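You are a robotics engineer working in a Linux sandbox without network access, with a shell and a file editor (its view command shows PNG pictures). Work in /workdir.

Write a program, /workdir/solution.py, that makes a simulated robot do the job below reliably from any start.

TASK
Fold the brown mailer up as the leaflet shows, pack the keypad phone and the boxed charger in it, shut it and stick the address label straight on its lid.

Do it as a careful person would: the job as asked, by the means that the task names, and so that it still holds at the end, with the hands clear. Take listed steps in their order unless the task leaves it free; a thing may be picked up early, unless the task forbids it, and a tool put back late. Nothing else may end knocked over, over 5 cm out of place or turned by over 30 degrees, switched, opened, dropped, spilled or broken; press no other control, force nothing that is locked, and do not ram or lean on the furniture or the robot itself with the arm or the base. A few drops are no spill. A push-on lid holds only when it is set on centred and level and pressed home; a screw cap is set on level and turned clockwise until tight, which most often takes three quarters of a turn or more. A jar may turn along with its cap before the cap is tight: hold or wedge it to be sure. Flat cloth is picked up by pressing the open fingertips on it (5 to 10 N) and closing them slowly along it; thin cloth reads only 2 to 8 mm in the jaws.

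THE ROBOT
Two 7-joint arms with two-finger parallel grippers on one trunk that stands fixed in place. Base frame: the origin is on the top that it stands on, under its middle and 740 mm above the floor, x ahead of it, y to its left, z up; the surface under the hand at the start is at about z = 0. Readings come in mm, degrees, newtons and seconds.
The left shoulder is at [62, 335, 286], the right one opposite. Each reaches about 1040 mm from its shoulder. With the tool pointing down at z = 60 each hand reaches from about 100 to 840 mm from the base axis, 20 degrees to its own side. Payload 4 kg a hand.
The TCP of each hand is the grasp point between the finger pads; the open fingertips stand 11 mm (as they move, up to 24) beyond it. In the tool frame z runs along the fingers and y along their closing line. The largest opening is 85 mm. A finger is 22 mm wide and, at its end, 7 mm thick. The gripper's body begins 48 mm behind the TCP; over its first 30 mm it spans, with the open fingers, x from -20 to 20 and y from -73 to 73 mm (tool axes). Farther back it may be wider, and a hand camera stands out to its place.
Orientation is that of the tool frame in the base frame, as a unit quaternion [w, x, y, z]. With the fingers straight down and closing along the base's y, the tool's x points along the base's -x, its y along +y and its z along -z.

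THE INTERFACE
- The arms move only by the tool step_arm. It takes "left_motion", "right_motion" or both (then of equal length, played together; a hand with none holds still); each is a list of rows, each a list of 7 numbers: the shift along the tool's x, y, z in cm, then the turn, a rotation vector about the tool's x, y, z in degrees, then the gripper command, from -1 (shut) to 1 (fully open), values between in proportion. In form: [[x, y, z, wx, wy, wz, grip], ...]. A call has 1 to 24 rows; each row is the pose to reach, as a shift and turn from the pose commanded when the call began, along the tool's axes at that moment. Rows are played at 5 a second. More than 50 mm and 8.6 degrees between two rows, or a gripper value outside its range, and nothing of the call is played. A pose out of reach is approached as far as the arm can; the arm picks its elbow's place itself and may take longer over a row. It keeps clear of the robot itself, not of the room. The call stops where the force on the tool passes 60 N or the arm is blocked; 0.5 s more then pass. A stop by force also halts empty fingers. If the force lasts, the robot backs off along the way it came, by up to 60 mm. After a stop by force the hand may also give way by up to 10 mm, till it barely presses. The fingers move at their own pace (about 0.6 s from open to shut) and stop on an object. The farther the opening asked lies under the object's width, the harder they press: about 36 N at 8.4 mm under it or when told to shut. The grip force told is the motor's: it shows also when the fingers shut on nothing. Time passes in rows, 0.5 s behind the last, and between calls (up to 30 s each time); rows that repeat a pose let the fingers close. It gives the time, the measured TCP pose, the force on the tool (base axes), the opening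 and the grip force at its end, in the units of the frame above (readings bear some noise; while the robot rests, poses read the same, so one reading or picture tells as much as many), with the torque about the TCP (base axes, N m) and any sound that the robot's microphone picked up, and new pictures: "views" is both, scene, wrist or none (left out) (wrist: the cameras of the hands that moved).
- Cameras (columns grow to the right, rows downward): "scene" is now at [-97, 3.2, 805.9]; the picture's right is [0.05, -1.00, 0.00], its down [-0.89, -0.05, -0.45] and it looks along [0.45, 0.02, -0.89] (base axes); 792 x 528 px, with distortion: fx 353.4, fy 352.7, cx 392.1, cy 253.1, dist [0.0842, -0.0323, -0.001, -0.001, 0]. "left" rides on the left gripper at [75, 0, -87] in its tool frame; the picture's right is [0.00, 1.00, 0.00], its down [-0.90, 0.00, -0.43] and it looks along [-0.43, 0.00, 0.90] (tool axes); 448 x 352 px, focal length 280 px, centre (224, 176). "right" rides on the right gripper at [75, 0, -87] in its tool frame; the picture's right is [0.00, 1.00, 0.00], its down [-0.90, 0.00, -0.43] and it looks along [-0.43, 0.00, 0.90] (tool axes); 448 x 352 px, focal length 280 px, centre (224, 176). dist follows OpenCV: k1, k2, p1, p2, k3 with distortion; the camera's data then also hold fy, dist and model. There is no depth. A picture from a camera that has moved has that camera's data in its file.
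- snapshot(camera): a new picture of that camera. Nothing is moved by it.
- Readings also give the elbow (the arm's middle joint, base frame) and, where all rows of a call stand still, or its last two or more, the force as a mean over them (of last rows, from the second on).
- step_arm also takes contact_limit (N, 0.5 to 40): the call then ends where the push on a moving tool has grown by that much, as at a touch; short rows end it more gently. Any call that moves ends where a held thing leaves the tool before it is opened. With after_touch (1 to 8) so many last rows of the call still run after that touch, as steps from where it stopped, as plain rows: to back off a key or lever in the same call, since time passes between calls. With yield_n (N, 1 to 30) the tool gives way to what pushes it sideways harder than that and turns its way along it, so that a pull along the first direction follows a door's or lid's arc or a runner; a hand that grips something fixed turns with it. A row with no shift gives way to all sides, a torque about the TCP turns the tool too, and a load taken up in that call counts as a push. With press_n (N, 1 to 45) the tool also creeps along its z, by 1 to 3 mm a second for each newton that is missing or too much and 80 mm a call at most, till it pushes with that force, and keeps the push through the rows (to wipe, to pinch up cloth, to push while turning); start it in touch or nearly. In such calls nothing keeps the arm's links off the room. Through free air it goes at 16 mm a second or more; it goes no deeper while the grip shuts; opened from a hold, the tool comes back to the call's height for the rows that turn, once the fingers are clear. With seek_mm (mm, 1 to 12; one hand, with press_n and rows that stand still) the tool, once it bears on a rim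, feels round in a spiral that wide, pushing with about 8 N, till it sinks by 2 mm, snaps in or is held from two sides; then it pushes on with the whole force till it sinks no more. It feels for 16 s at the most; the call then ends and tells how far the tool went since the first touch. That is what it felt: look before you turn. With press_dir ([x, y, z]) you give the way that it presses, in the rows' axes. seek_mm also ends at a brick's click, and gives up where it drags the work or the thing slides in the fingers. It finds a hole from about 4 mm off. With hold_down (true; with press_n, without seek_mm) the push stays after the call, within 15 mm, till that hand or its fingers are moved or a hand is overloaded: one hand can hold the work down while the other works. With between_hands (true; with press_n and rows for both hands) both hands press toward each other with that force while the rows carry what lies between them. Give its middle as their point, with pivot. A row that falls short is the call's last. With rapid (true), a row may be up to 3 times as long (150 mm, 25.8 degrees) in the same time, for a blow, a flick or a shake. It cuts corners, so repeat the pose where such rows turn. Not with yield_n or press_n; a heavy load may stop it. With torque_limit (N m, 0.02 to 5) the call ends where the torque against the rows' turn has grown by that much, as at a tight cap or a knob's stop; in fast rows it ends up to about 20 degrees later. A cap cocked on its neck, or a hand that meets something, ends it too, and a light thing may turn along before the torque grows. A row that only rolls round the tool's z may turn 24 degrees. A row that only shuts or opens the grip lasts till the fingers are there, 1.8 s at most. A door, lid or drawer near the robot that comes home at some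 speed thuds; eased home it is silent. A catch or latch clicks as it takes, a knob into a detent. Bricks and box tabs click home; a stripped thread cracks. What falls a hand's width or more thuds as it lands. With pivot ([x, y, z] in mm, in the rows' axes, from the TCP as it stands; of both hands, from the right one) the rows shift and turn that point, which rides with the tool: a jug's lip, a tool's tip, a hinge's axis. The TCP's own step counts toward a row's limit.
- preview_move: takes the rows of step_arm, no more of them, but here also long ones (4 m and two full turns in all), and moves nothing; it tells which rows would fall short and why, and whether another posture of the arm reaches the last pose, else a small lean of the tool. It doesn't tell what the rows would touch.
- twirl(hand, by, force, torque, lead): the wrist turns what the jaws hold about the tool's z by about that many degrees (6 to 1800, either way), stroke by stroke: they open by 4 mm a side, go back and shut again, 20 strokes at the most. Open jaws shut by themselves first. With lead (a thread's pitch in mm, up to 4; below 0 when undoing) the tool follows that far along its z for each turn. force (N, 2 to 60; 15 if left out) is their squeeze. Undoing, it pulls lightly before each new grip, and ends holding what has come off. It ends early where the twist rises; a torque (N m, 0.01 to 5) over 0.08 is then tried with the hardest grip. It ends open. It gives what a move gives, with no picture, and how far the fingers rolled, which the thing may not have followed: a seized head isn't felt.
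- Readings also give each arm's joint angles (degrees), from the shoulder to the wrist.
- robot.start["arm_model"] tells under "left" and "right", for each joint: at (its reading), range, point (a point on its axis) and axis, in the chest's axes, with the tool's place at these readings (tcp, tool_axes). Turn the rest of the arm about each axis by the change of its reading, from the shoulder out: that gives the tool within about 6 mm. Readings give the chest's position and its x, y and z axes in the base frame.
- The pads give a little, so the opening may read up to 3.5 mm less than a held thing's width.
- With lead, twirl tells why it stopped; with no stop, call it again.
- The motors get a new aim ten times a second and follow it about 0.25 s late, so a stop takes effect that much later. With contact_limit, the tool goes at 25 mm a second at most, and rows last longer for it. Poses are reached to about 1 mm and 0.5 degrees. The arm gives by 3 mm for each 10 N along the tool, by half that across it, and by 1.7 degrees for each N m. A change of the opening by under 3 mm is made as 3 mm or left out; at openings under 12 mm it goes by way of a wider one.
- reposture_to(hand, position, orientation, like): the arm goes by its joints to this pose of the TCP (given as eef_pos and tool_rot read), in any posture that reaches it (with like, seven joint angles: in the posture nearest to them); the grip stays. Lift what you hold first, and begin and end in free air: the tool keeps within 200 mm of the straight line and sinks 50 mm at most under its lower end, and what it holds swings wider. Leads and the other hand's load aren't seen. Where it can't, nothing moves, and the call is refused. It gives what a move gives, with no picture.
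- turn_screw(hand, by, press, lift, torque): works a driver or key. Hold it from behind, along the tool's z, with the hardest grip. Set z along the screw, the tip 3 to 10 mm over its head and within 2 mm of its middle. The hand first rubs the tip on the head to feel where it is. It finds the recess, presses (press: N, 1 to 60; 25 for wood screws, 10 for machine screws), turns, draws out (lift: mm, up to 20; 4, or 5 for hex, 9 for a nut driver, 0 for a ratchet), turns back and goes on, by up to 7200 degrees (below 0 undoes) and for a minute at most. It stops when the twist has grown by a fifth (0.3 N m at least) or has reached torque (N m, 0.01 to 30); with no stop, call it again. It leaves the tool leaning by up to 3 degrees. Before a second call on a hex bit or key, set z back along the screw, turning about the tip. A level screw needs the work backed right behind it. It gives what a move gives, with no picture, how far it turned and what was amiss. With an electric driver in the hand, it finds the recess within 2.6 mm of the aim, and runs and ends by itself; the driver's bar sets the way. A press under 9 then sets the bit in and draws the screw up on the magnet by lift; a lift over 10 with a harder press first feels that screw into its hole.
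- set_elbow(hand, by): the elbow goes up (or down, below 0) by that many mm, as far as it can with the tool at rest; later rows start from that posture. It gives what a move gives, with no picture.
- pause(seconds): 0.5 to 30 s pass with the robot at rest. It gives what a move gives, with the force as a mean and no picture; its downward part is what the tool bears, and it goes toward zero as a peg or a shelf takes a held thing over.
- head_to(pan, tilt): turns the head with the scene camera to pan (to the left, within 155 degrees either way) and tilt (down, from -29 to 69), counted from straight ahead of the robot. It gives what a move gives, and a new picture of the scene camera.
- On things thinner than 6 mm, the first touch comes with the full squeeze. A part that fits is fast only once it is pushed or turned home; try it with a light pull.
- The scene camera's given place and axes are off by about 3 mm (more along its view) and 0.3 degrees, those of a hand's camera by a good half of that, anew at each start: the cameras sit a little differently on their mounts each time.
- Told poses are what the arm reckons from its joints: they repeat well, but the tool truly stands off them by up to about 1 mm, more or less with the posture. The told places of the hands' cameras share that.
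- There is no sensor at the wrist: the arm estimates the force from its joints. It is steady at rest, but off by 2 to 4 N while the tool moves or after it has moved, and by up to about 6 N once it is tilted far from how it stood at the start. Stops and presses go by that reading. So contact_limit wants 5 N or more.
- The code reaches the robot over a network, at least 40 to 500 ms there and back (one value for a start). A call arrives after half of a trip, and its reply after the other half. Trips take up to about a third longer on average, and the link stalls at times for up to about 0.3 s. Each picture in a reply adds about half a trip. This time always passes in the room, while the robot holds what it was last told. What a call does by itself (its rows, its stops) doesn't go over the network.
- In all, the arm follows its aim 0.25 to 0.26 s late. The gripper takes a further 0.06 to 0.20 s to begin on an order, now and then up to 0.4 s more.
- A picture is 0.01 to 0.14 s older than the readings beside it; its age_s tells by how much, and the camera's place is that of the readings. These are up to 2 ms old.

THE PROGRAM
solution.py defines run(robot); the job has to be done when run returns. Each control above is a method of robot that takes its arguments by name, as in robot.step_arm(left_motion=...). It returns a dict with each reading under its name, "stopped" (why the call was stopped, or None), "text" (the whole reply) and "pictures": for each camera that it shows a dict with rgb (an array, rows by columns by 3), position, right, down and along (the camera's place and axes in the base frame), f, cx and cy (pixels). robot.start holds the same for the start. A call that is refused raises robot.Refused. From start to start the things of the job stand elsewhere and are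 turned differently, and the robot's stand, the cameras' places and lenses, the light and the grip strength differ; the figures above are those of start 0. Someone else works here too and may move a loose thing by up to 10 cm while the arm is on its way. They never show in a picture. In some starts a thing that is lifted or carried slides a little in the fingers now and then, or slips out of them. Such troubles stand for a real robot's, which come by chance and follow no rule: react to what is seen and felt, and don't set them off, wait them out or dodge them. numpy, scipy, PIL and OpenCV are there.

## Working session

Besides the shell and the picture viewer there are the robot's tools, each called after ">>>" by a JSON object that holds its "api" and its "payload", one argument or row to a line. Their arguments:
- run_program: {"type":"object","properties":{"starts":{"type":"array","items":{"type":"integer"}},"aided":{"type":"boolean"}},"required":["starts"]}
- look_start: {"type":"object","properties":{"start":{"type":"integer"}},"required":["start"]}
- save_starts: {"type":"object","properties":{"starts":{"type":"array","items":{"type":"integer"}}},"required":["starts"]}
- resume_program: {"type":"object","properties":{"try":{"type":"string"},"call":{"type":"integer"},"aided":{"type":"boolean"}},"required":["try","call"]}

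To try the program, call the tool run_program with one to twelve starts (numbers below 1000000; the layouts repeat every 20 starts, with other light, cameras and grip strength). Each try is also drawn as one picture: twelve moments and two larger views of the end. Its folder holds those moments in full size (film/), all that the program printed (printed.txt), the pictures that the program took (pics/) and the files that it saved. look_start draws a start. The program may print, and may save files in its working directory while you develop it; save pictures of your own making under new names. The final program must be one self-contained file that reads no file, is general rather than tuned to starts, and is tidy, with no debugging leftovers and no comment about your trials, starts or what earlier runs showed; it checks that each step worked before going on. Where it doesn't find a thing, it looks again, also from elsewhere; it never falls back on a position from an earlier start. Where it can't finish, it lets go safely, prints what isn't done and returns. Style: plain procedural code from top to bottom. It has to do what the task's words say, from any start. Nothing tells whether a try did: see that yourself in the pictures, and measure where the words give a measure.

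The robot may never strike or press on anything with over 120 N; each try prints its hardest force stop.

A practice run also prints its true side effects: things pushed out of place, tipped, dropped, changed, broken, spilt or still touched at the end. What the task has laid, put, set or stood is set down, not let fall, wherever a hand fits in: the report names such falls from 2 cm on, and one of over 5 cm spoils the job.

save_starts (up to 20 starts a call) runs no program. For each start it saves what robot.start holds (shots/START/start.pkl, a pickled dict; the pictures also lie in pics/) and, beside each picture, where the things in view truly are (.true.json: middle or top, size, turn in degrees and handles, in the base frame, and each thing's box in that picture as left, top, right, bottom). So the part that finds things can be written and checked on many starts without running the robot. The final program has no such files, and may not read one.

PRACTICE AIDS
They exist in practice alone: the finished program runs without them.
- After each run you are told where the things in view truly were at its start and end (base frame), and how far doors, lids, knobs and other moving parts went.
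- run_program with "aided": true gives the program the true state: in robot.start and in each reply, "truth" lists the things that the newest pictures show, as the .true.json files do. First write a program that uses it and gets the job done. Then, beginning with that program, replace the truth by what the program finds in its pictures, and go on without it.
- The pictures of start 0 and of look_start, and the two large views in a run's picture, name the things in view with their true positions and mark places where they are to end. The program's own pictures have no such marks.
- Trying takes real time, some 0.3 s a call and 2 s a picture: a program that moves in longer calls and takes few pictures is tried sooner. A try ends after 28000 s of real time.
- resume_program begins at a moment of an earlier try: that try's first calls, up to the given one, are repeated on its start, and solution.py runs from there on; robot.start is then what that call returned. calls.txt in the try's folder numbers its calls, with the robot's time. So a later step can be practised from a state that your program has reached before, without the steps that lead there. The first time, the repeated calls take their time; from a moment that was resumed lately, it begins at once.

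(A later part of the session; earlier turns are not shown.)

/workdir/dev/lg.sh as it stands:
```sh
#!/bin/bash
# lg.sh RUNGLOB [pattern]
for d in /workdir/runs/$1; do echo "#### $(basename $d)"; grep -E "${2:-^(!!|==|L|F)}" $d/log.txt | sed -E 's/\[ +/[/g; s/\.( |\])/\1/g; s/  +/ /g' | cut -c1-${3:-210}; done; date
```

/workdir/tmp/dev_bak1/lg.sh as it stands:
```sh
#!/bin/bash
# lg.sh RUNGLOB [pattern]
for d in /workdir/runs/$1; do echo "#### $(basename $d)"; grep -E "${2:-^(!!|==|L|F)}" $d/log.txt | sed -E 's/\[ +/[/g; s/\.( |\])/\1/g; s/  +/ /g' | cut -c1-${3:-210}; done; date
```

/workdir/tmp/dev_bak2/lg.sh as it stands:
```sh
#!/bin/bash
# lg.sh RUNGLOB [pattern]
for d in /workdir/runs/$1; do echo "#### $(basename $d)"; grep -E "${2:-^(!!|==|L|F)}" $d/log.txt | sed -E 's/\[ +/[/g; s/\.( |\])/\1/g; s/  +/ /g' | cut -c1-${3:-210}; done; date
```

```bash
cd /workdir && cat dev/p5_pack.py dev/p7_run.py dev/dbg.py
```

```text
# -------------------------------------------------------------------- packing

FLIPS = {"phone": (0, 180), "charger": (0, 90, 180, 270)}
LEANS = 0, -20, 20, -35, 35


def grip_on(name, flip=0, lean=0, play=0):
    """A grip in a thing's own frame: the phone across its width near one end, the charger across its middle."""
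    point, R = (vec(-30, 0, 8), tool(0)) if name == "phone" else (vec(0, 0, 10), tool(90))
    span = SIZES[name][0 if name == "charger" and flip % 180 == 0 else 1]
    return on((0, 0, flip), tips(point, turn(R[:, 1], lean) @ R, min(85, span + play)))


def hover(name, flip, lean):
    """The pose, behind a grip, from which the open hand's camera shows the thing."""
    wide = grip_on(name, flip, lean, 17)
    return shifted(wide, wide[1] @ vec(20 if name == "phone" else 0, 0, -100))


def best_grip(name, hands=("left",), flips=(0, 180), leans=(0,)):
    """The room for the best grip on a loose thing, and its hand, flip and lean."""
    top = mailer((0, 0, 0), state["folds"])[..., 2].max()
    solids = furniture() + loose_solids(but=name)
    solids.append(block((*placed(state["box"], [0, 30, 0])[:2], state["box"][2]), (200, 180, top)))
    options, bias = [], np.clip(4 + state[name][1] / 25, -10, 10)
    for hand, flip, lean in product(hands, flips, leans):
        pose, above = on(state[name], grip_on(name, flip, lean)), on(state[name], hover(name, flip, lean))
        room = clearance({hand: stacked([pose, high(pose), above, high(above)])}, solids).min()
        room -= 25 * state["unreached"].count((hand, flip))
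        score = min(3 * room, room, 20) - abs(lean) / 5 - abs(wrap(azimuth(pose) - 45)) / 25 + HANDS[hand] * bias
        options.append((score, room, hand, flip, lean))
    return max(options)[1:]


def find_loose(name):
    if name not in state:
        seek(name, placed(state["mat"], [-140, 300, 0]))


def pick(name, hand, flip, lean):
    """Look at a thing from close above, grip it and lift it."""
    wide, snug = grip_on(name, flip, lean, 17), grip_on(name, flip, lean)
    state["unreached"].append((hand, flip))
    make_way(hand, [on(state[name], wide)])
    travel({hand: on(state[name], hover(name, flip, lean))})
    state["unreached"].clear()
    before = state.pop(name)
    spot = find(name, look(hand), before, (30, 30))
    check(spot, f"the {name} is not where it was")
    spot = (*spot[:2], before[2] + wrap(spot[2] - before[2], 180))
    check(abs(spot[2] - before[2]) < 25, f"the {name} has turned")
    move({hand: [on(spot, shifted(wide, -wide[1][:, 2] * 40))]}, mm=30)
    move({hand: [on(spot, wide)]}, mm=8, contact_limit=12)
    grip = opened(on(spot, snug), snug[2] - 7)
    move({hand: [grip]})
    check(abs(width(hand) - snug[2]) < 4, f"the fingers did not close on the {name}")
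    state.update(load=name, source=(hand, grip))
    move({hand: [shifted(grip, UP * 30)]}, mm=15)


def still_gripped():
    hand, grip = state["source"]
    return width(hand) > grip[2] + 3


def set_down(hand, way, play):
    """Lower what a hand carries along a way till it touches, and open the fingers by some play."""
    check(still_gripped(), f"the {state['load']} slipped")
    move({hand: [opened(pose, aim(hand)[2]) for pose in (*way[:-1], shifted(way[-1], -UP))]},
         mm=8, contact_limit=8, may_stop=True)
    check(aim(hand)[0][2] < way[-1][0][2] + 9, f"the {state['load']} met something on its way down")
    state["load"] = None
    move({hand: [opened(aim(hand), min(85, width(hand) + play))]})


def put(hand, grip):
    """Stand what a hand carries on the table."""
    travel({hand: opened(shifted(grip, UP * 25), aim(hand)[2])})
    set_down(hand, [grip], 14)
    move({hand: [raised(aim(hand), 100)]}, mm=25)


def gap_to(points, origins, yaw, name):
    """How far a thing at each of many origins would lie from the nearest of some points."""
    offsets = (points @ yawed(yaw) - (origins @ yawed(yaw))[:, None])[..., :2]
    return (abs(offsets) - vec(*SIZES[name][:2]) / 2).max(2).min(1)


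def park(name, keep_clear):
    """Move a loose thing clear of some points, if possible to where it can stay till the left hand takes it."""
    _, hand, flip, lean = best_grip(name, HANDS, FLIPS[name], LEANS)
    grip, origins, options = grip_on(name, flip, lean), grid((370, 200), (220, 440), 20), []
    origins = origins[within(state["mat"], origins)[:, 0] > -380]
    solids, footprint = furniture() + loose_solids(but=name), grid((0, 0), (56, 42), 14)
    keep_clear = np.unique(np.round(keep_clear[:, :2] / 10), axis=0) @ np.eye(2, 3) * 10
    workplace = keep_clear if len(state["locked"]) == 2 else placed((410, 45, 90), outline({}))
    for yaw in range(0, 360, 30):
        room = room_at(origins, yaw, footprint, [{hand: grip}, {hand: high(grip)}], solids)
        later = [room_at(origins, yaw, footprint, [{"left": grip_on(name, way)}], solids) for way in (0, 180)]
        gap = gap_to(keep_clear, origins, yaw, name)
        score = 20 * np.minimum(room - 4, 0) + 8 * np.minimum(gap - 25, 0)
        score += np.minimum(room, 25) + 1.5 * np.clip(np.max(later, axis=0), -15, 25)
        score += np.minimum(np.minimum(gap, gap_to(workplace, origins, yaw, name)), 65) + np.minimum(origins[:, 1], 500) / 20
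        score -= np.linalg.norm(origins[:, :2] - state[name][:2], axis=1) / 60 + abs(wrap(yaw - state[name][2])) / 40
        options.append((score.max(), (*origins[score.argmax(), :2], yaw)))
    spot = max(options)[1]
    pick(name, hand, flip, lean)
    make_way(hand, [on(spot, grip)])
    put(hand, on(spot, grip))
    state[name] = spot


def make_room(points):
    """Put the phone and the charger aside where they lie near any of these points."""
    for name in SIZES:
        if name not in state["packed"]:
            find_loose(name)
            if distance(points * [1, 1, 0], [block(state[name], SIZES[name])]).min() < 15:
                park(name, points)


def lies_inside(name):
    """Whether a thing was last seen flat within the mailer's walls."""
    a, b = SIZES[name][0] / 2, SIZES[name][1] / 2
    corners = within(state["box"], placed(state[name], [(*corner, 0) for corner in oblong(-a, a, -b, b)]))
    return (abs(corners[:, :2]) < (95, 58)).all()


def fetch(name):
    """Take a thing in the left hand, from above."""
    if best_grip(name)[0] < 3:
        park(name, placed(state["box"], grid((0, 30), (150, 150), 30)))
    make_way("left", [box(grip_on("phone")), box(grip_on("charger", 180))])
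    pick(name, *best_grip(name)[1:])


def look_inside(name):
    spot = find({"phone": "packed phone"}.get(name, name), look("left"), state["box"], (48, 48))
    check(spot, f"the {name} does not show in the mailer")
    state[name] = spot
    check(lies_inside(name), f"the {name} is not inside the mailer")


def pack_phone():
    """Lay the phone in the mailer and push it against the back wall."""
    find_loose("phone")
    if not lies_inside("phone"):
        fetch("phone")
        down = opened(swung(shifted(grip_on("phone"), vec(0, 1, 3.5)), vec(56, 0, 3), [0, 1, 0], 8), aim("left")[2])
        funnel = [shifted(raised(down, 130), vec(0, v, z)) for v, z in ((-38, -10), (-22, -32), (0, -48))]
        approach({"left": shifted(funnel[0], vec(150, 0, 10))})
        move({"left": [box(pose) for pose in funnel]})
        set_down("left", [box(down)], 5)
        move({"left": [box(opened(pose, 52)) for pose in funnel[::-1]]}, mm=20)
    state.pop("phone", None)
    travel({"left": box(tips([0, -37, 110], tool(FRONT)))})
    look_inside("phone")
    u, v, _ = within(state["box"], [*state["phone"][:2], 0])
    if v < 24:
        move({"left": [box(tips([u, -37, z], tool(FRONT, 0, 11))) for z in (75, 9)]}, mm=15)
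        move({"left": [box(tips([u, -3.5, 9], tool(FRONT)))]}, mm=6)
        move({"left": [box(tips([u, v, z], tool(FRONT))) for v, z in ((-15, 12), (-15, 80), (-37, 110))]}, mm=25)
        look_inside("phone")
    check(within(state["box"], [*state["phone"][:2], 0])[1] > 21, "the phone leaves no room for the charger")
    state["packed"].append("phone")


def pack_charger():
    """Lay the charger in the mailer, in front of the phone."""
    find_loose("charger")
    if not lies_inside("charger"):
        fetch("charger")
        down = opened(shifted(grip_on("charger", 180), vec(0, -22.5, 3.5)), aim("left")[2])
        way = [shifted(down, vec(0, v, z)) for v, z in ((2, 96), (2, 66), (2, 48), (-4, 26), (-4, 11), (0, 3), (0, 0))]
        approach({"left": shifted(way[0], vec(150, -15, 0))})
        move({"left": [box(pose) for pose in way[:2]]})
        set_down("left", [box(pose) for pose in way[2:]], 9)
        move({"left": [raised(aim("left"), 130)]}, mm=20)
        look_inside("charger")
    state["packed"].append("charger")


# ------------------------------------------------------------------- shutting

def closer(lid, flap, lean, behind=35, opening=None):
    """The pose with one fingertip on the lid, so far behind its front edge, and the other on the tuck flap.

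    lid is the lid's angle from upright and flap the tuck flap's angle against it."""
    (c, s), (cf, sf), R = cos_sin(lid), cos_sin(lid + flap), tool(0, 0, -lean)
    corner = vec(-25, 54, 64.6) + vec(0, -s, c) * 104.4
    on_lid = corner - vec(0, -s, c) * behind + vec(0, c, s) * 1.5
    forward = R[:, 1] * -np.sign(R[1, 1])
    if opening is None:
        opening = ((corner - on_lid) @ vec(0, cf, sf) + 1.5) / (forward @ vec(0, cf, sf))
    return tips(on_lid + forward * opening / 2, R, opening)


RIM_HOLD = tips([99.7, -5, 66], tool(FRONT, 35))
BEHIND_LID = shifted(closer(-28, 82, -22, 22, 85), vec(0, 12, 0))


def arrange_for_packing():
    """Bring the mailer to where it can be packed, shut and labelled."""
    def label_room(origins, yaw):
        return np.max([lay[0] for lay in label_lays(origins, yaw, picks)], axis=0) + max(0, 30 - picks[0][0])

    picks = label_picks()
    stances = [{"left": pose} for pose in (grip_on("phone"), high(grip_on("phone")), tips([150, -37, 110], tool(FRONT)))]
    stances += [{"left": RIM_HOLD, "right": pose}
                for pose in (BEHIND_LID, high(BEHIND_LID), closer(43, 82, -32, 50), closer(77, 117, 24, 50))]
    arrange(90, stances, label_room)


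def tuck_lid():
    """Bring the lid down with one finger, while the other bends the tuck flap in behind the front wall."""
    way = [closer(lid, 82, lean, behind, 85) for lid, lean, behind in
           ((-15, -22, 25), (0, -22, 30), (15, -24, 37), (30, -27, 44), (43, -32, 50))]
    move({"right": [box(pose) for pose in [BEHIND_LID, *way, closer(43, 82, -32, 50, 65)]]}, mm=15)
    for flap, lean in ((82, -17), (100, -12), (117, -8)):
        move({"right": [box(closer(43, flap, lean, 50))]}, mm=10, degrees=4)
    for lid, lean in ((56, 5), (68, 16), (77, 24)):
        move({"right": [box(closer(lid, 117, lean, 50))]}, mm=5)
    for lid, lean, behind, opening in ((79, 12, 50, 60), (81, 0, 48, 64), (86, -10, 40, 55), (92, -10, 25, 40)):
        move({"right": [box(closer(lid, 90, lean, behind, opening))]}, mm=6)
    move({"right": [shifted(aim("right"), -UP * 8)]}, mm=3)
    move({"right": [box(tips([-25, -42, 125], tool(0)))]}, mm=20)


def doubt_lid():
    """Leave it to the next look to tell whether the lid is open, ajar, down with its flap outside, or shut."""
    state["folds"]["lid"] = -23
    state["pending"] = [{"lid": lid, "flap": flap} for lid, flap in ((15, 89), (40, 89), (60, 89), (76, 89), (85, 45), (90, 89))]


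def shut():
    """Tuck the lid in and press it home till it stays."""
    approach({"left": shifted(RIM_HOLD, vec(12, 0, 20)), "right": shifted(BEHIND_LID, vec(0, 20, 70))})
    move({"left": [box(RIM_HOLD), box(shifted(RIM_HOLD, vec(-3, 0, -12)))]}, mm=6)
    tucked = angle("lid") > 68
    doubt_lid()
    if not tucked:
        tuck_lid()
    move({"right": [box(tips([-25, -42, z], tool(0))) for z in (125, 100)]})
    for seconds in (28, 14):
        move({"right": [box(tips([-25, -42, z], tool(0))) for z in (62, 50)]}, mm=4)
        pause(seconds)
        move({"right": [box(tips([-25, -42, 78], tool(0)))]}, mm=3)
    move({"right": [box(tips([-25, -42, 130], tool(0)))]}, mm=15)
    move({"left": [box(shifted(RIM_HOLD, vec(50, 0, 40)))]}, mm=20)
    confirm(*HANDS)


# -------------------------------------------------------------------- the job

def wake(robot):
    state.clear()
    state.update(robot=robot, reading=robot.start, folds={}, pending=[], locked=[], packed=[], unreached=[], load=None,
                 clicks=0, labelled=False)
    state["aim"] = {hand: (*measured(hand), min(85, width(hand))) for hand in HANDS}
    state["grey"] = {camera: white_balance(picture) for camera, picture in robot.start["pictures"].items()}
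    state["mount"] = {camera: np.zeros(3) for camera in state["grey"]}
    for hand in HANDS:
        aim_camera(hand, robot.start["pictures"][hand])


def survey():
    """Find the walls from the mat, then the blank, the label, the phone and the charger."""
    if "walls" not in state:
        rooms = {mat: clearance(state["aim"], walls(mat), joints=False) for mat in find_mat(look(*HANDS, "scene"))}
        state["walls"] = [wall for mat, room in rooms.items() if room >= min(-20, max(rooms.values())) for wall in walls(mat)]
    rest()
    mats = find_mat(seek_mailer((350, 50, 0), 180))
    seek("label", vec(*mats[0]) + [-130, -300, 0])
    state["mat"] = min(mats, key=lambda mat: within(mat, [*state["label"][:2], 0])[1])
    state["walls"] = walls(state["mat"])
    for name in SIZES:
        find_loose(name)


def withdraw():
    """Put back what is carried, open the fingers and draw them back. Only the label is kept in the hand."""
    if state["load"] in SIZES and still_gripped():
        put(*state["source"])
    keeper = state["lay"][0] if state["load"] == "label" else None
    if keeper is None or width(keeper) < 0.1:
        keeper = state["load"] = None
    for hand in sorted(HANDS, key=lambda hand: np.linalg.norm(force(hand))):
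        if hand != keeper and high(aim(hand))[0][2] > aim(hand)[0][2] + 1:
            move({hand: [opened(aim(hand), min(85, width(hand) + 14) if width(hand) > 0.1 else 0)]}, may_stop=True)
            way = [shifted(aim(hand), -aim(hand)[1][:, 2] * 75)]
            if state["locked"] and within(state["box"], way[0][0])[1] < 0:
                way.append(shifted(way[0], yawed(state["box"][2]) @ vec(0, -25, 0)))
            move({hand: way}, mm=20, may_stop=True)


def recover():
    """After a trouble: let go, and find the mailer afresh from above."""
    withdraw()
    if angle("front wall") and not state["locked"]:
        state["folds"]["front wall"] = WALL_REST
    if "mat" in state:
        rest()
        try:
            locate(*HANDS)
        except Trouble:
            seek_mailer(state["box"], 60)


def give_up():
    """Let go of everything; a label that is still in the hand goes back on its feeder."""
    try:
        withdraw()
        if state["load"] == "label":
            travel({state["lay"][0]: lowered(state["label"], FEEDER_TOP + 30, 1)})
            let_down(state["label"], FEEDER_TOP)
    except Trouble as trouble:
        print(f"The hands could not be cleared: {trouble}.")


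def attempt(step):
    for tried in range(TRIES):
        try:
            if tried:
                recover()
            return step()
        except Trouble as trouble:
            if tried == TRIES - 1:
                raise
            print(f"Trying again: {trouble}")


TRIES = 5
STEPS = [("finding the things", survey), ("raising one end", raise_first_end), ("raising the other end", raise_second_end),
         ("raising the lid", raise_lid), ("folding the back wall", fold_back_wall),
         ("folding one side", lambda: fold_side(-1)), ("folding the other side", lambda: fold_side(1)),
         ("placing the mailer", arrange_for_packing), ("packing the phone", pack_phone),
         ("packing the charger", pack_charger), ("shutting the lid", shut),
         ("laying the label", lay_label), ("pressing the label", press_label), ("clearing the hands", rest)]


def run(robot):
    wake(robot)
    for number, (_, step) in enumerate(STEPS):
        try:
            attempt(step)
        except Trouble as trouble:
            print(f"Stopped: {trouble}. Not done: {', '.join(name for name, _ in STEPS[number:])}.")
            give_up()
            return
    print("Done." if state["labelled"] else "Not done: the label is on the lid, but not straight within its edges.")


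import sys,time,pickle,gzip,base64,builtins
np.set_printoptions(precision=1,suppress=True,linewidth=250)
LOG=open('log.txt','w'); TR={}; D={'n':0}
def log(*a):
    LOG.write(' '.join(' '.join(str(x) for x in a).split())+'\n'); LOG.flush()
def print(*a): log('!!',*a); builtins.print(*a)
LOW={'call','move','fly','swing','cross','fly_if_apart','travel','pause','<lambda>','<genexpr>','who','approach','make_way','look','locate','confirm','fit_mailer','agrees','convincing','find','look_at_side','safe_rows','straighten','through'}
def who():
    f=sys._getframe(); tr=''
    while f.f_code.co_name in LOW:
        if f.f_code.co_name=='travel': tr='>'
        f=f.f_back
    return tr+f.f_code.co_name
def frozen(): return {k:({a:b for a,b in v.items() if a not in('pictures','text','truth')} if k=='reading' else v) for k,v in state.items() if k!='robot'}
_call=call
def call(control,**k):
    D['n']+=1; n=D['n']
    r=_call(control,**k)
    for e in r.get('truth') or []: TR[e['name'].replace('brown mailer ','')]=e; D.setdefault('fresh',set()).add(e['name'].replace('brown mailer ',''))
    if control=='snapshot':
        pickle.dump({**{k:v for k,v in r.items() if k!='text'},**frozen(),'who':who()},gzip.open(f"look{n:03d}.pkl",'wb',1)); return r
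    extra=[l[:150] for l in r.get('text','').split('\n') if l and not l.startswith(('time','left_','right_','chest','head','left joints','right joints','stops so far','hardest'))]
    s=f"m{n} {who()} t{r['time']:.0f}"
    for h in HANDS:
        if h+'_motion' in k or k.get('hand')==h:
            p,R=measured(h); b=state.get('box',(0,0,0)); s+=f" {h[0].upper()}{'^' if 'by' in k else '~' if 'hand' in k else ''}{within(b,p+R[:,2]*reach(width(h))).round()} F{(force(h)@yawed(b[2])).round()} w{width(h)} e{elbow_drift(h):.0f}"+(f" q5{dq:+.0f}" if abs(dq:=(posture(h,p,R)[0]-r[h+'_joint angles'])[4])>45 else '')
    log(s.replace('. ',' ').replace('.]',']'))
    if extra: log(f'!! m{n}',who(),extra)
    return r
TN={'flap':'tuck flap','wing':'lid wing','outer':'outer wall','top':'wall top','inner':'inner wall'}
def tname(k): return TN.get(k,k) if isinstance(k,str) else ('right ' if k[1]>0 else 'left ')+TN.get(k[0],k[0])
def short(k): return ''.join(w[0] for w in tname(k).split()).upper()
def terr(spot,n,period=360):
    e=TR.get(n)
    return '' if not e else 'err'+str(vec(spot[0]-e['centre'][0],spot[1]-e['centre'][1],wrap(spot[2]-e['yaw'],period)))
_vote=brown_vote
def brown_vote(views,more,less=None):
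    v=_vote(views,more,less); D['v']=D.get('v','')+f" {'A' if less is None else 'V'}{v:.2f}"; return v
_fn=fit_near
def fit_near(*a):
    r=_fn(*a); D['v']=D.get('v','')+f' {r[0]}:{r[1]}'; return r
_fm=fit_mailer
def fit_mailer(views,*a,**k):
    D['v']=''
    try: _fm(views,*a,**k)
    finally:
        fr=D.get('fresh',())
        log(f"L{D['n']}",who(),vec(*state['box']).round(),terr(state['box'],'brown mailer') if 'brown mailer' in fr else '',D['v'],' '.join(f"{short(k)}{v:.0f}"+(f"/{TR[tname(k)]['now']:.0f}" if tname(k) in fr and abs(TR[tname(k)]['now']-v)>3 else '') for k,v in state['folds'].items()),
          ' '.join(f"?{short(k)}={TR[tname(k)]['now']:.0f}" for k in PANELS if k not in state['folds'] and tname(k) in fr and abs(TR[tname(k)].get('now',0))>4)); D['fresh']=set()
_conv=convincing
def convincing(score,a,b):
    D['c'].append((_conv(score,a,b),(a-3*b)*(1+score),f"{score:.2f} {a}:{b}")); return D['c'][-1][0]
_find=find
def find(name,*a):
    D['c']=[]; r=_find(name,*a); log(f"F{D['n']}",who(),name,r and vec(*r).round(),max(D['c'])[2],r and terr(r,{'phone':'keypad phone','charger':'boxed charger','label':'address label','stuck label':'address label','packed phone':'keypad phone'}.get(name),180)); return r
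_slide=slide
def slide(goal,*a): log('== slide',vec(*goal)); _slide(goal,*a)
_attempt=attempt
def attempt(step):
    i=[s for _,s in ALL].index(step); log(f"== STEP {i} {ALL[i][0]} after call {D['n']}"); pickle.dump((D['n'],frozen()),open(f'state{i}.pkl','wb')); _attempt(step)
ALL=list(STEPS)
TRIES=3
def T(tag,cam='scene',*names):
    D['fresh']=set(); call('snapshot',camera=cam); e=TR.get('brown mailer')
    log(f"T{D['n']}",tag,' '.join(f"{short(k)}{TR[tname(k)]['now']:.0f}" for k in PANELS if tname(k) in D['fresh'] and abs(TR[tname(k)].get('now',0))>4),terr(state['box'],'brown mailer'))

_move=move
def move(ways,*a,**k):
    r=_move(ways,*a,**k); f=sys._getframe(1).f_code.co_name
    for h in ways:
        if f=='through' and aim(h)[2]<10: T(f"roll g{state['reading'][h+'_gripper_force']}",h)
    return r
```

```bash
cd /workdir && dev/lg.sh '065_start292' . 200 | sed -n '/STEP 7/,$p' | head -90
```

```text
== STEP 7 placing the mailer after call 440
== STEP 8 packing the phone after call 440
m441 fetch t757 R[-33 -60 213] F[-0 0 -0] w38.0 e1
m442 >fetch t764 R~[-341 -36 233] F[1 -0 -2] w38.0 e8
m443 >fetch t765 R[-341 -36 231] F[1 -0 -2] w0.0 e8
m444 >pick t768 L~[432 46 212] F[-1 1 0] w0.0 e5
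m445 >pick t770 L[431 47 108] F[1 0 -0] w64.0 e2
F446 pick phone [370 441 150] 0.49 81:0 err[0.4 1.9 -0.1]
m447 pick t771 L[425 28 48] F[0 0 1] w64.0 e5
m448 pick t773 L[425 28 7] F[0 2 1] w64.0 e4
m449 pick t775 L[425 28 8] F[-0 -0 0] w47.1 e4
m450 pick t776 L[425 28 38] F[-0 3 0] w47.1 e3
m451 >pack_phone t776 L[425 28 165] F[1 1 -3] w47.1 e5
m452 >pack_phone t777 L[426 28 228] F[-1 1 -1] w47.1 e4
m453 >pack_phone t780 L~[121 -37 229] F[0 1 1] w47.1 e5
m454 >pack_phone t781 L[122 -37 108] F[-0 1 -1] w47.1 e8
L456 pack_phone [353 1 80] err[1.3 -0.3 -0.3] 161:1 A0.94 TF86 FW91 BW90 RBE90 LBE89 LFE90 LOW93/90 LWT82/90 LIW98/90 LLW96 RFE90 ROW90 RWT82/93 RIW98/87 RLW96/99 L-23
m457 pack_phone t783 L[-28 1 61] F[-1 1 0] w47.1 e7
m458 set_down t786 L[-28 1 23] F[-0 2 3] w47.1 e8
m459 set_down t786 L[-28 1 23] F[-0 -0 1] w52.4 e7
m460 pack_phone t788 L[-28 -37 100] F[-0 3 -2] w52.4 e5
m461 >pack_phone t789 L[-27 -37 216] F[0 1 -2] w52.4 e2
m462 >pack_phone t794 L~[0 -37 215] F[1 1 0] w52.4 e11
m463 >pack_phone t796 L[0 -37 110] F[0 0 0] w0.0 e7
F464 look_inside packed phone [353 -0 80] 0.35 57:0 err[2.4 -1.2 0.4]
m465 pack_phone t798 L[-1 -37 9] F[0 2 2] w0.0 e13
m466 pack_phone t800 L[-1 -4 10] F[0 0 2] w0.0 e14
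m467 pack_phone t801 L[-1 -36 110] F[-0 1 0] w0.0 e14
F468 look_inside packed phone [326 5 80] 0.32 47:0 err[3.4 -1.4 -0.2]
== STEP 9 packing the charger after call 468
m469 >pick t803 R[-376 -90 306] F[0 1 -0] w0.0 e3
m470 >pick t804 L[-1 -37 212] F[-0 1 -0] w0.0 e14
m471 >pick t807 L~[-252 39 212] F[0 1 1] w0.0 e10
m472 >pick t808 L[-253 38 112] F[-0 1 2] w85.1 e12
F473 pick charger [270 -229 -0] 0.50 58:0 err[0.3 11.3 -0.2]
m474 pick t810 L[-241 40 50] F[-0 0 -1] w85.1 e13
m475 pick t812 L[-241 40 10] F[0 0 -0] w85.1 e9
m476 pick t813 L[-240 40 10] F[-0 2 -0] w73.2 e10
m477 pick t814 L[-241 40 39] F[-1 2 -2] w73.2 e10
m478 >pack_charger t816 L[-240 40 235] F[-0 1 -0] w73.2 e11
m479 >pack_charger t818 L~[150 -36 235] F[-2 1 0] w73.2 e6
m480 >pack_charger t819 L[150 -36 110] F[-1 2 -1] w73.2 e6
L482 pack_charger [350 1 80] err[-0.1 -0.3 0.1] 139:1 A0.87 TF86 FW91 BW90 RBE90 LBE89 LFE90 LOW93/90 LWT82/90 LIW98/90 LLW96 RFE90 ROW90 RWT82/93 RIW98/87 RLW96/99 L-23
m483 pack_charger t821 L[-0 -21 79] F[-0 1 1] w73.2 e9
m484 set_down t823 L[-1 -22 70] F[0 1 -0] w73.2 e7
!! m484 set_down ["stopped in row 4 (left hand): the force on the tool changed by as much as was asked; the commanded pose now lies on the row's line, as far along as th"]
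!! Trying again: the charger met something on its way down
m485 >put t824 L[-1 -21 235] F[-0 0 -2] w73.2 e7
m486 >put t828 L~[-240 39 235] F[-0 2 -0] w73.2 e12
m487 >put t829 L[-241 38 37] F[-2 1 -1] w73.2 e11
m488 set_down t830 L[-240 39 9] F[-0 1 3] w73.2 e11
m489 set_down t831 L[-239 39 12] F[-1 0 -1] w85.1 e12
m490 put t833 L[-240 39 90] F[1 1 -1] w85.1 e13
m491 withdraw t834 L[-240 38 89] F[1 2 -0] w85.1 e12
m492 withdraw t835 L[-240 39 164] F[0 0 1] w85.1 e13
m493 >rest t836 L[-240 39 224] F[-0 -0 -1] w85.1 e9
m494 >rest t840 L~[224 19 243] F[0 0 1] w85.1 e5
m495 >rest t841 R[-257 -111 307] F[-1 -0 -1] w0.0 e3
m496 >rest t843 L[224 19 231] F[0 0 2] w0.0 e5
L499 recover [351 0 80] err[0.6 -0.9 -0 ] 377:1 A0.95 TF86 FW92 BW90 RBE90 LBE88 LFE89 LOW91 LWT82/90 LIW98/90 LLW96 RFE90 ROW91 RWT83/93 RIW98/87 RLW96/99 L-24
F502 seek charger [271 -240 179] 0.80 30:0 err[0.9 -0.4 -0.1]
m503 >pick t850 R[-426 -55 231] F[-1 1 -0] w0.0 e4
m504 >pick t858 L~[-251 37 211] F[1 -1 0] w0.0 e1
m505 >pick t859 L[-251 37 110] F[1 1 -1] w84.7 e4
F506 pick charger [272 -229 -1] 0.50 60:0 err[1.5 11.3 0.1]
m507 pick t861 L[-239 38 50] F[-1 0 1] w84.7 e2
m508 pick t863 L[-239 38 9] F[-0 1 3] w84.7 e2
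m509 pick t864 L[-239 38 9] F[1 -0 1] w73.2 e1
m510 pick t865 L[-239 38 40] F[-1 -1 -2] w73.2 e1
m511 >pack_charger t866 L[-238 38 235] F[-1 1 0] w73.2 e2
m512 >pack_charger t874 L~[150 -36 236] F[0 2 -1] w73.2 e9
m513 >pack_charger t875 L[150 -36 110] F[1 0 -0] w73.2 e6
L515 pack_charger [350 1 80] err[0.2 -0.5 0.1] 135:0 A0.93 TF86 FW92 BW90 RBE90 LBE88 LFE89 LOW90 LWT82/90 LIW98 LLW96 RFE90 ROW91 RWT83/93 RIW98/87 RLW96/99 L-24
m516 pack_charger t877 L[-1 -20 79] F[-1 1 1] w73.2 e9
m517 set_down t880 L[-1 -27 26] F[1 -0 1] w73.2 e8
!! m517 set_down ["stopped in row 10 (left hand): the force on the tool changed by as much as was asked; the commanded pose now lies on the row's line, as far along as t"]
!! Trying again: the charger met something on its way down
m518 >put t882 L[-1 -27 235] F[1 1 -1] w73.2 e8
m519 >put t888 L~[-239 38 235] F[1 -0 0] w73.2 e0
m520 >put t890 L[-239 38 35] F[-0 1 0] w73.2 e0
m521 set_down t891 L[-239 38 9] F[-0 1 3] w73.2 e1
m522 set_down t892 L[-239 38 13] F[-1 1 2] w85.1 e1
m523 put t894 L[-239 38 89] F[0 0 1] w85.1 e3
m524 withdraw t895 L[-239 38 89] F[1 0 0] w85.1 e3
m525 withdraw t896 L[-239 38 165] F[1 0 0] w85.1 e1
m526 >rest t897 L[-239 38 223] F[-0 -1 0] w85.1 e1
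m527 >rest t906 L~[225 19 244] F[-1 -1 -1] w85.1 e6
m528 >rest t908 R[-169 -94 306] F[-0 1 -1] w0.0 e9
m529 >rest t909 L[225 19 231] F[-1 -1 -1] w0.0 e6
L532 recover [351 0 80] err[0.7 -0.7 0.1] 420:4 A0.95 TF86 FW93 BW90 RBE90 LBE87 LFE89 LOW91 LWT82/90 LIW98 LLW96 RFE90 ROW90 RWT82/93 RIW98/87 RLW97 L-24
```

```bash
cd /workdir && for r in runs/065_*; do echo "== $r"; grep -E 'roll_side|^T' $r/log.txt | cut -c1-150 | head -14; done 2>&1 | head -190
```

```text
== runs/065_start242
m306 roll_side t553 R[-250 -9 36] F[-0 -0 1] w0.0 e77
m307 roll_side t555 R~[-250 -8 36] F[ 1 -1 -0] w0.0 e10
m308 roll_side t558 R[-92 -15 103] F[-3 1 3] w62.0 e23
m309 roll_side t560 R[-77 -15 74] F[-0 0 4] w62.0 e21
m310 roll_side t561 R[-82 -14 60] F[ 2 -0 3] w59.7 e21
m311 roll_side t564 R[-89 -11 23] F[2 1 7] w22.1 e21
m312 roll_side t565 R[-95 -11 24] F[-2 1 9] w9.6 e23
T313 roll g11.7 FW90 BW87 RBE-22 LFE90 LOW90 LWT72 LIW108 err[-0.3 0. -0.8]
m314 roll_side t569 R[-95 -9 9] F[-2 0 0] w9.2 e22
!! m314 roll_side ['heard: click, click']
T315 roll g11.3 FW90 BW88 RBE-22 LFE90 LOW90 LWT81 LIW99 err[0.7 0. 0.2]
m316 roll_side t571 R[-95 -9 14] F[1 1 1] w25.7 e21
m317 roll_side t572 R[-95 -16 85] F[ 0 -1 -0] w25.7 e25
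m410 roll_side t721 L[232 -4 106] F[-2 1 -0] w0.0 e15
== runs/065_start243
m231 roll_side t448 R[-250 -8 34] F[ 1 -0 1] w0.0 e1
m232 roll_side t451 R[-93 -15 102] F[0 2 3] w62.4 e27
m233 roll_side t453 R[-77 -15 74] F[-2 0 2] w62.9 e26
m234 roll_side t454 R[-83 -14 60] F[-1 -1 4] w59.9 e27
m235 roll_side t457 R[-89 -10 22] F[3 0 9] w22.4 e26
m236 roll_side t458 R[-89 -10 22] F[6 1 9] w21.6 e25
T237 roll g20.0 FW90 BW87 RBE-20 LFE89 LOW89 LWT88 LIW77 err[-0.4 -0. -0.2]
m238 roll_side t459 R[-90 -10 22] F[5 1 9] w21.3 e25
T239 roll g19.7 FW90 BW87 RBE-20 LFE89 LOW89 LWT87 LIW78 err[-0.4 -0. -0.2]
m240 roll_side t462
m241 roll_side t462 R[-92 -10 22] F[ 3 2 11] w18.1 e26
T242 roll g16.4 FW90 BW87 RBE-20 LFE89 LOW89 LWT78 LIW91 err[-0.4 -0. -0.2]
m243 roll_side t465
m244 roll_side t466 R[-92 -10 22] F[ 3 1 11] w17.3 e25
== runs/065_start247
m246 roll_side t427 R[-250 -7 35] F[ 1 1 -3] w0.0 e42
m247 roll_side t429 R~[-249 -8 35] F[-1 2 -3] w0.0 e4
m248 roll_side t430 R[-187 -9 72] F[-1 1 -0] w0.0 e2
m249 roll_side t432 R[-115 -14 107] F[ 0 2 -0] w20.1 e17
m250 roll_side t433 R[-93 -16 103] F[-1 2 0] w62.1 e24
m251 roll_side t435 R[-78 -15 74] F[0 0 3] w62.1 e23
m252 roll_side t436 R[-83 -14 60] F[2 2 2] w59.7 e23
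m253 roll_side t440 R[-90 -12 25] F[3 1 8] w22.5 e24
m254 roll_side t441 R[-91 -12 25] F[5 1 6] w21.3 e24
T255 roll g23.0 FW90 BW88 RBE-16 LFE89 LOW89 LWT90 LIW74 err[-0.9 0.8 0.6]
m256 roll_side t442 R[-91 -12 25] F[5 1 7] w21.3 e24
T257 roll g22.5 FW90 BW88 RBE-16 LFE89 LOW89 LWT89 LIW75 err[-0.9 0.8 0.6]
m258 roll_side t444
m259 roll_side t445 R[-91 -12 25] F[4 1 8] w20.7 e24
== runs/065_start255
m233 roll_side t462 R[-251 -8 35] F[1 0 3] w0.0 e45
m234 roll_side t464 R~[-250 -8 35] F[ 1 -1 1] w0.0 e11
m235 roll_side t467 R[-92 -15 101] F[-0 -1 4] w62.3 e22
m236 roll_side t468 R[-77 -15 74] F[ 0 -1 4] w62.3 e21
m237 roll_side t470 R[-83 -14 60] F[ 2 -2 4] w59.7 e22
m238 roll_side t472 R[-90 -12 24] F[ 1 -3 12] w22.0 e21
m239 roll_side t474 R[-96 -12 23] F[-1 -2 11] w9.7 e22
T240 roll g21.8 FW90 BW87 RBE-25 LFE90 LOW90 LWT78 LIW102 err[-0.6 0.8 -0.3]
m241 roll_side t477 R[-95 -8 7] F[-1 -3 3] w9.7 e22
!! m241 roll_side ['heard: click, click']
T242 roll g14.1 FW90 BW88 RBE-25 LFE90 LOW90 LWT81 LIW99 err[ 0.4 -0.2 0.7]
m243 roll_side t478 R[-95 -10 14] F[ 0 -1 2] w25.6 e22
m244 roll_side t479 R[-94 -16 85] F[1 0 2] w25.6 e20
m346 roll_side t648 L[233 -3 107] F[-2 0 -0] w0.0 e38
== runs/065_start284
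m269 roll_side t499 R[-250 -9 35] F[-1 1 0] w0.0 e36
m270 roll_side t502 R[-92 -16 103] F[-2 1 2] w62.4 e4
m271 roll_side t504 R[-77 -16 74] F[-0 -1 3] w62.4 e3
m272 roll_side t505 R[-83 -15 61] F[ 1 -1 4] w59.7 e3
m273 roll_side t507 R[-89 -11 22] F[ 4 -0 6] w20.0 e2
m274 roll_side t508 R[-94 -11 22] F[ 2 -1 7] w9.7 e3
T275 roll g25.3 FW90 BW88 RBE-19 LFE90 LOW90 LWT73 LIW107 err[ 2.4 -0.8 -0.6]
m276 roll_side t511 R[-94 -12 18] F[-1 1 17] w9.7 e3
!! m276 roll_side ['heard: click, click']
T277 roll g24.8 FW90 BW88 RBE-19 LFE90 LOW90 LWT82 LIW99 err[ 2.4 -0.8 -0.6]
m278 roll_side t512 R[-95 -10 13] F[-0 1 1] w26.5 e2
m279 roll_side t514 R[-95 -17 85] F[-1 0 -1] w26.5 e2
m372 roll_side t660 L[233 -2 106] F[-0 -0 2] w0.0 e20
m373 roll_side t661 L[250 -8 35] F[-1 -0 3] w0.0 e3
== runs/065_start288
m237 roll_side t498 R[-250 -8 35] F[-2 1 -0] w0.0 e14
m238 roll_side t501 R[-94 -16 102] F[-3 -1 2] w62.1 e18
m239 roll_side t503 R[-78 -16 73] F[-3 -0 2] w62.1 e17
m240 roll_side t505 R[-84 -14 60] F[-2 -1 1] w59.2 e17
m241 roll_side t508 R[-91 -12 25] F[ 1 2 14] w21.9 e16
m242 roll_side t510 R[-92 -11 25] F[ 2 2 12] w19.2 e17
T243 roll g26.5 FW90 BW88 RBE-18 LFE89 LOW89 LWT84 LIW84 err[1. 1.3 0.7]
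m244 roll_side t511 R[-92 -11 25] F[ 2 2 13] w19.2 e16
T245 roll g25.9 FW90 BW88 RBE-18 LFE89 LOW89 LWT83 LIW85 err[1. 1.3 0.7]
m246 roll_side t514
m247 roll_side t515 R[-93 -11 25] F[ 1 2 13] w18.4 e16
T248 roll g23.5 FW90 BW88 RBE-18 LFE89 LOW89 LWT80 LIW88 err[1. 1.3 0.7]
m249 roll_side t517
m250 roll_side t519 R[-93 -12 25] F[ 1 2 13] w17.7 e17
== runs/065_start291
m230 roll_side t432 R[-250 -9 35] F[ 1 -1 0] w0.0 e36
m231 roll_side t435 R[-92 -16 103] F[-2 -0 4] w62.0 e0
m232 roll_side t436 R[-77 -15 74] F[-2 -1 4] w62.0 e2
m233 roll_side t438 R[-83 -14 60] F[-1 -1 5] w59.2 e1
m234 roll_side t441 R[-90 -11 23] F[ 0 -0 11] w21.5 e3
m235 roll_side t442 R[-96 -11 22] F[-3 -2 9] w9.2 e2
T236 roll g23.0 FW90 BW86 LFE90 LOW90 LWT77 LIW103 err[-0.2 0.8 -0.3]
m237 roll_side t445 R[-96 -11 10] F[-1 -3 4] w9.2 e2
!! m237 roll_side ['heard: click, click']
T238 roll g16.4 FW90 BW87 RBE-26 LFE90 LOW90 LWT81 LIW99 err[ 0.8 0.8 -0.3]
m239 roll_side t447 R[-95 -10 14] F[-2 -1 2] w26.5 e2
m240 roll_side t448 R[-95 -16 85] F[-0 -1 3] w26.5 e1
m341 roll_side t618 L[233 -4 106] F[-1 -0 -0] w0.0 e71
m342 roll_side t620 L~[233 -4 106] F[ 2 -0 -1] w0.0 e7
== runs/065_start292
m268 roll_side t501 R[-250 -7 36] F[ 0 -0 1] w0.0 e26
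m269 roll_side t504 R[-92 -15 104] F[-1 2 3] w61.9 e16
m270 roll_side t505 R[-77 -14 74] F[-3 1 3] w61.9 e15
m271 roll_side t506 R[-83 -14 61] F[-0 -0 3] w59.7 e16
m272 roll_side t509 R[-88 -10 22] F[3 2 6] w22.0 e14
m273 roll_side t510 R[-94 -10 22] F[-0 2 8] w10.4 e14
T274 roll g10.0 FW90 BW88 RBE-20 LFE90 LOW90 LWT69 LIW110 err[ 0.8 -0.5 0.2]
m275 roll_side t514 R[-95 -9 10] F[-2 1 -0] w9.1 e15
!! m275 roll_side ['heard: click, click']
T276 roll g12.7 FW90 BW88 RBE-20 LFE90 LOW90 LWT83 LIW98 err[1.8 0.5 0.2]
m277 roll_side t516 R[-95 -9 14] F[-0 1 0] w25.6 e15
m278 roll_side t517 R[-95 -17 85] F[-1 0 -2] w25.6 e14
m386 roll_side t665 L[217 4 102] F[-0 1 -0] w0.0 e39
m387 roll_side t667 L~[216 4 102] F[1 3 1] w0.0 e8
== runs/065_start293
m270 roll_side t554 R[-250 -8 35] F[ 2 -1 2] w0.0 e3
m271 roll_side t557 R[-91 -16 103] F[ 1 -2 4] w62.0 e32
m272 roll_side t560 R[-77 -16 74] F[ 1 -0 3] w62.0 e35
m273 roll_side t561 R[-83 -15 61] F[ 1 -3 5] w59.6 e36
m274 roll_side t565 R[-89 -11 23] F[ 5 -3 9] w22.4 e34
m275 roll_side t566 R[-93 -11 23] F[ 2 -2 10] w14.8 e36
T276 roll g14.2 FW90 BW88 RBE-24 LFE90 LOW90 LWT71 LIW103 err[1.3 0.3 0.1]
m277 roll_side t568 R[-95 -11 23] F[ 1 -2 10] w9.2 e36
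T278 roll g16.6 FW90 BW88 RBE-24 LFE90 LOW90 LWT69 LIW111 err[1.3 0.3 0.1]
m279 roll_side t570
m280 roll_side t574 R[-95 -9 8] F[ 2 -4 2] w9.2 e35
!! m280 roll_side ['heard: click, click']
T281 roll g16.4 FW90 BW88 RBE-24 LFE90 LOW90 LWT81 LIW99 err[2.3 0.3 0.1]
m282 roll_side t575 R[-95 -10 14] F[ 1 -1 1] w26.5 e35
== runs/065_start296
m225 roll_side t474 R[-249 -8 35] F[-1 0 -2] w0.0 e27
m226 roll_side t477 R[-92 -16 103] F[-1 -0 1] w61.9 e8
m227 roll_side t478 R[-76 -14 74] F[-1 -2 2] w61.6 e8
m228 roll_side t480 R[-82 -14 61] F[1 1 4] w59.2 e7
m229 roll_side t483 R[-90 -12 24] F[ 3 -1 10] w23.6 e7
m230 roll_side t484 R[-90 -12 24] F[ 7 -1 10] w22.9 e7
T231 roll g20.3 FW90 BW88 RBE-22 LFE89 LOW89 LWT94 LIW68 err[-0.5 0.4 -0.4]
m232 roll_side t485 R[-90 -12 24] F[ 7 -1 9] w22.9 e6
T233 roll g19.7 FW90 BW88 RBE-22 LFE89 LOW89 LWT94 LIW69 err[-0.5 1.4 -0.4]
m234 roll_side t488
m235 roll_side t489 R[-90 -12 24] F[ 6 -1 9] w22.0 e6
T236 roll g19.1 FW90 BW88 RBE-22 LFE89 LOW89 LWT92 LIW71 err[-0.5 1.4 -0.4]
m237 roll_side t492
m238 roll_side t493 R[-91 -12 24] F[ 6 -0 10] w22.0 e5
== runs/065_start297
m283 roll_side t495 R[-251 -8 35] F[-0 -2 0] w0.0 e20
m284 roll_side t497 R[-93 -16 103] F[-3 1 5] w62.4 e18
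m285 roll_side t499 R[-77 -15 74] F[-3 1 4] w62.4 e18
m286 roll_side t500 R[-83 -14 60] F[ 0 -2 5] w60.0 e18
m287 roll_side t503 R[-90 -10 21] F[1 0 3] w20.8 e19
m288 roll_side t504 R[-95 -10 21] F[-1 -0 7] w9.2 e21
T289 roll g15.3 FW90 BW87 LFE90 LBE90 LOW90 LWT71 LIW109 err[-0.6 0.3 0. ]
m290 roll_side t508 R[-96 -9 10] F[-2 -2 1] w9.2 e21
!! m290 roll_side ['heard: click, click']
T291 roll g16.1 FW90 BW88 LFE90 LBE90 LOW90 LWT82 LIW99 err[0.4 1.3 0. ]
m292 roll_side t509 R[-95 -10 14] F[-2 -1 -0] w26.4 e20
m293 roll_side t510 R[-95 -16 85] F[-1 -0 -0] w26.4 e20
m392 roll_side t666 L[234 -3 106] F[-2 -1 2] w0.0 e39
m393 roll_side t667 L~[233 -3 105] F[-1 -0 2] w0.0 e9
== runs/065_start298
m229 roll_side t440 R[-250 -8 34] F[-1 -0 1] w0.0 e23
m230 roll_side t443 R[-93 -16 102] F[-3 0 2] w62.4 e5
m231 roll_side t444 R[-77 -15 74] F[ 0 -0 2] w62.4 e6
m232 roll_side t445 R[-82 -14 60] F[ 2 -2 5] w60.1 e4
m233 roll_side t448 R[-89 -11 22] F[ 2 0 12] w19.9 e3
m234 roll_side t448 R[-94 -11 21] F[ 1 -1 9] w9.4 e5
T235 roll g24.7 FW90 BW86 RBE-21 LFE90 LOW90 LWT78 LIW102 err[ 1.2 -1.1 -0.5]
m236 roll_side t451 R[-94 -12 14] F[ 1 -3 13] w9.4 e5
!! m236 roll_side ['heard: click, click']
T237 roll g25.1 FW90 BW87 RBE-21 LFE90 LOW90 LWT83 LIW98 err[ 1.2 -1.1 -0.5]
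m238 roll_side t453 R[-94 -9 14] F[ 0 -0 1] w26.5 e6
m239 roll_side t454 R[-95 -17 85] F[ 1 -1 1] w26.5 e4
m340 roll_side t626 L[233 -2 106] F[ 0 1 -0] w0.0 e41
m341 roll_side t627 L~[233 -3 106] F[ 1 0 -0] w0.0 e8
```

```bash
cd /workdir && cat tmp/lk.py; cat tmp/off.py; python tmp/lk.py 2 2 065_start292/473,506; dev/lg.sh '065_start292' '^F' 200
```

```text
import gzip,pickle,cv2,numpy as np,sys,glob
# lk.py cols scale run/lookN ...
cols,sc=int(sys.argv[1]),float(sys.argv[2]); ims=[]
for f in sys.argv[3:]:
    run,ns=f.split('/')
    for n in ns.split(','):
        d=sorted(glob.glob(f'/workdir/runs/*{run}'))[-1]
        r=pickle.load(gzip.open(f'{d}/look{int(n):03d}.pkl'))
        im=np.ascontiguousarray(list(r['pictures'].values())[0]['rgb'][...,::-1])
        im=cv2.convertScaleAbs(im,alpha=min(2.2,200/max(1,np.percentile(im,95))))
        im=cv2.resize(im,(int(448*sc),int(352*sc)),interpolation=cv2.INTER_CUBIC if sc>1 else cv2.INTER_AREA); cv2.putText(im,f"{run}/{n} {r['who']}",(4,14),0,.45,(0,255,255)); ims.append(im)
while len(ims)%cols: ims.append(ims[0]*0)
cv2.imwrite('/workdir/tmp/a.png',np.vstack([np.hstack(ims[i:i+cols]) for i in range(0,len(ims),cols)]))
import json,glob,pickle,re,time
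exec(''.join(open(f).read() for f in sorted(glob.glob('/workdir/dev/p[0-8]_*.py'))))
np.set_printoptions(precision=1,suppress=True,linewidth=200)
STARTS=list(range(20))+[21,41,61,81,101]
def truth(s):
    return {e['name']:e for f in glob.glob(f'/workdir/shots/{s}/pics/*.true.json') for e in json.load(open(f))['things']}
def tsp(T,n): return (*T[n]['centre'][:2],T[n]['yaw'])
def start(s,cal=True):
    st=pickle.load(open(f'/workdir/shots/{s}/start.pkl','rb')); P=st['pictures']
    state.clear(); state.update(reading=st,grey={c:white_balance(p) for c,p in P.items()},mount={c:np.zeros(3) for c in P})
    if cal:
        for h in HANDS: aim_camera(h,P[h])
    return P
def overlay(pic,view,parts,k=2,tint='brown'):
    im=np.ascontiguousarray(pic['rgb'][...,::-1]).copy()
    if 'dist' in pic:
        f=pic['f']; K=lambda fy:np.array([[f,0,pic['cx']-.5],[0,fy,pic['cy']-.5],[0,0,1]]); im=cv2.undistort(im,K(pic['fy']),np.array(pic['dist'],float),None,K(f))
    im=cv2.convertScaleAbs(im,alpha=min(2.2,220/np.percentile(im,97))); hid=np.isnan(view[tint]); im[hid]=im[hid]*.6+[70,0,0]
    im=cv2.resize(im,None,fx=k,fy=k,interpolation=cv2.INTER_CUBIC)
    m,e=silhouette(view,parts); px=pixels(view,parts.reshape(-1,3))
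    for a,b in e: cv2.line(im,tuple(np.int32(((px[a]+.5)*k-.5)*16).tolist()),tuple(np.int32(((px[b]+.5)*k-.5)*16).tolist()),(0,0,255),1,cv2.LINE_AA,4)
    return im
def sheet(ims,cols):
    ims=[cv2.resize(i,ims[0].shape[1::-1]) for i in ims]
    while len(ims)%cols: ims.append(ims[0]*0)
    cv2.imwrite('/workdir/tmp/a.png',np.vstack([np.hstack(ims[i:i+cols]) for i in range(0,len(ims),cols)]))
import gzip
MATS=[(324,0,-45),(436,84,0),(420,36,0),(384,-28,0),(428,28,0),(428,224,0),(432,-168,0),(400,68,-45),(440,24,0),(432,-68,0),(432,24,0),(432,-68,0),(440,-76,0),(428,-72,0),(428,-76,0),(440,24,0),(436,24,0),(432,-172,0),(428,-76,0),(440,124,0)]
def saved(f):
    r=pickle.load(gzip.open(f)); rd=r.get('reading') or {k:v for h in HANDS for k,v in ((h+'_tool_rot',[0,1,0,0]),(h+'_eef_pos',rest_pose(h)[0]),(h+'_width',0),(h+'_elbow',posture(h,*rest_pose(h)[:2])[1]))}; state.update(reading=rd,mount=r['mount'],grey=r['grey']); (c,p),=r['pictures'].items()
    return r,p,view_of(c,p)
#### 065_start292
F12 seek label [435 -403 261] 0.55 66:0 err[0 0.9 0.4]
F15 seek phone [364 196 1] 0.82 75:0 err[2.3 -0.2 1.2]
F18 seek charger [272 281 188] 0.98 46:0 err[2.2 -0.8 -0.2]
F47 pick phone [362 196 0] 0.50 82:0 err[0 0.4 0.4]
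F177 pick charger [271 282 188] 0.50 48:0 err[1.3 -0.4 -0.1]
F446 pick phone [370 441 150] 0.49 81:0 err[0.4 1.9 -0.1]
F464 look_inside packed phone [353 -0 80] 0.35 57:0 err[2.4 -1.2 0.4]
F468 look_inside packed phone [326 5 80] 0.32 47:0 err[3.4 -1.4 -0.2]
F473 pick charger [270 -229 -0] 0.50 58:0 err[0.3 11.3 -0.2]
F502 seek charger [271 -240 179] 0.80 30:0 err[0.9 -0.4 -0.1]
F506 pick charger [272 -229 -1] 0.50 60:0 err[1.5 11.3 0.1]
F535 seek charger [272 -240 180] 0.97 34:0 err[0.8 -0.4 0.6]
F539 pick charger [272 -229 -1] 0.50 61:0 err[1.4 11.3 -0.2]
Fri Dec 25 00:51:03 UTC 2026
```

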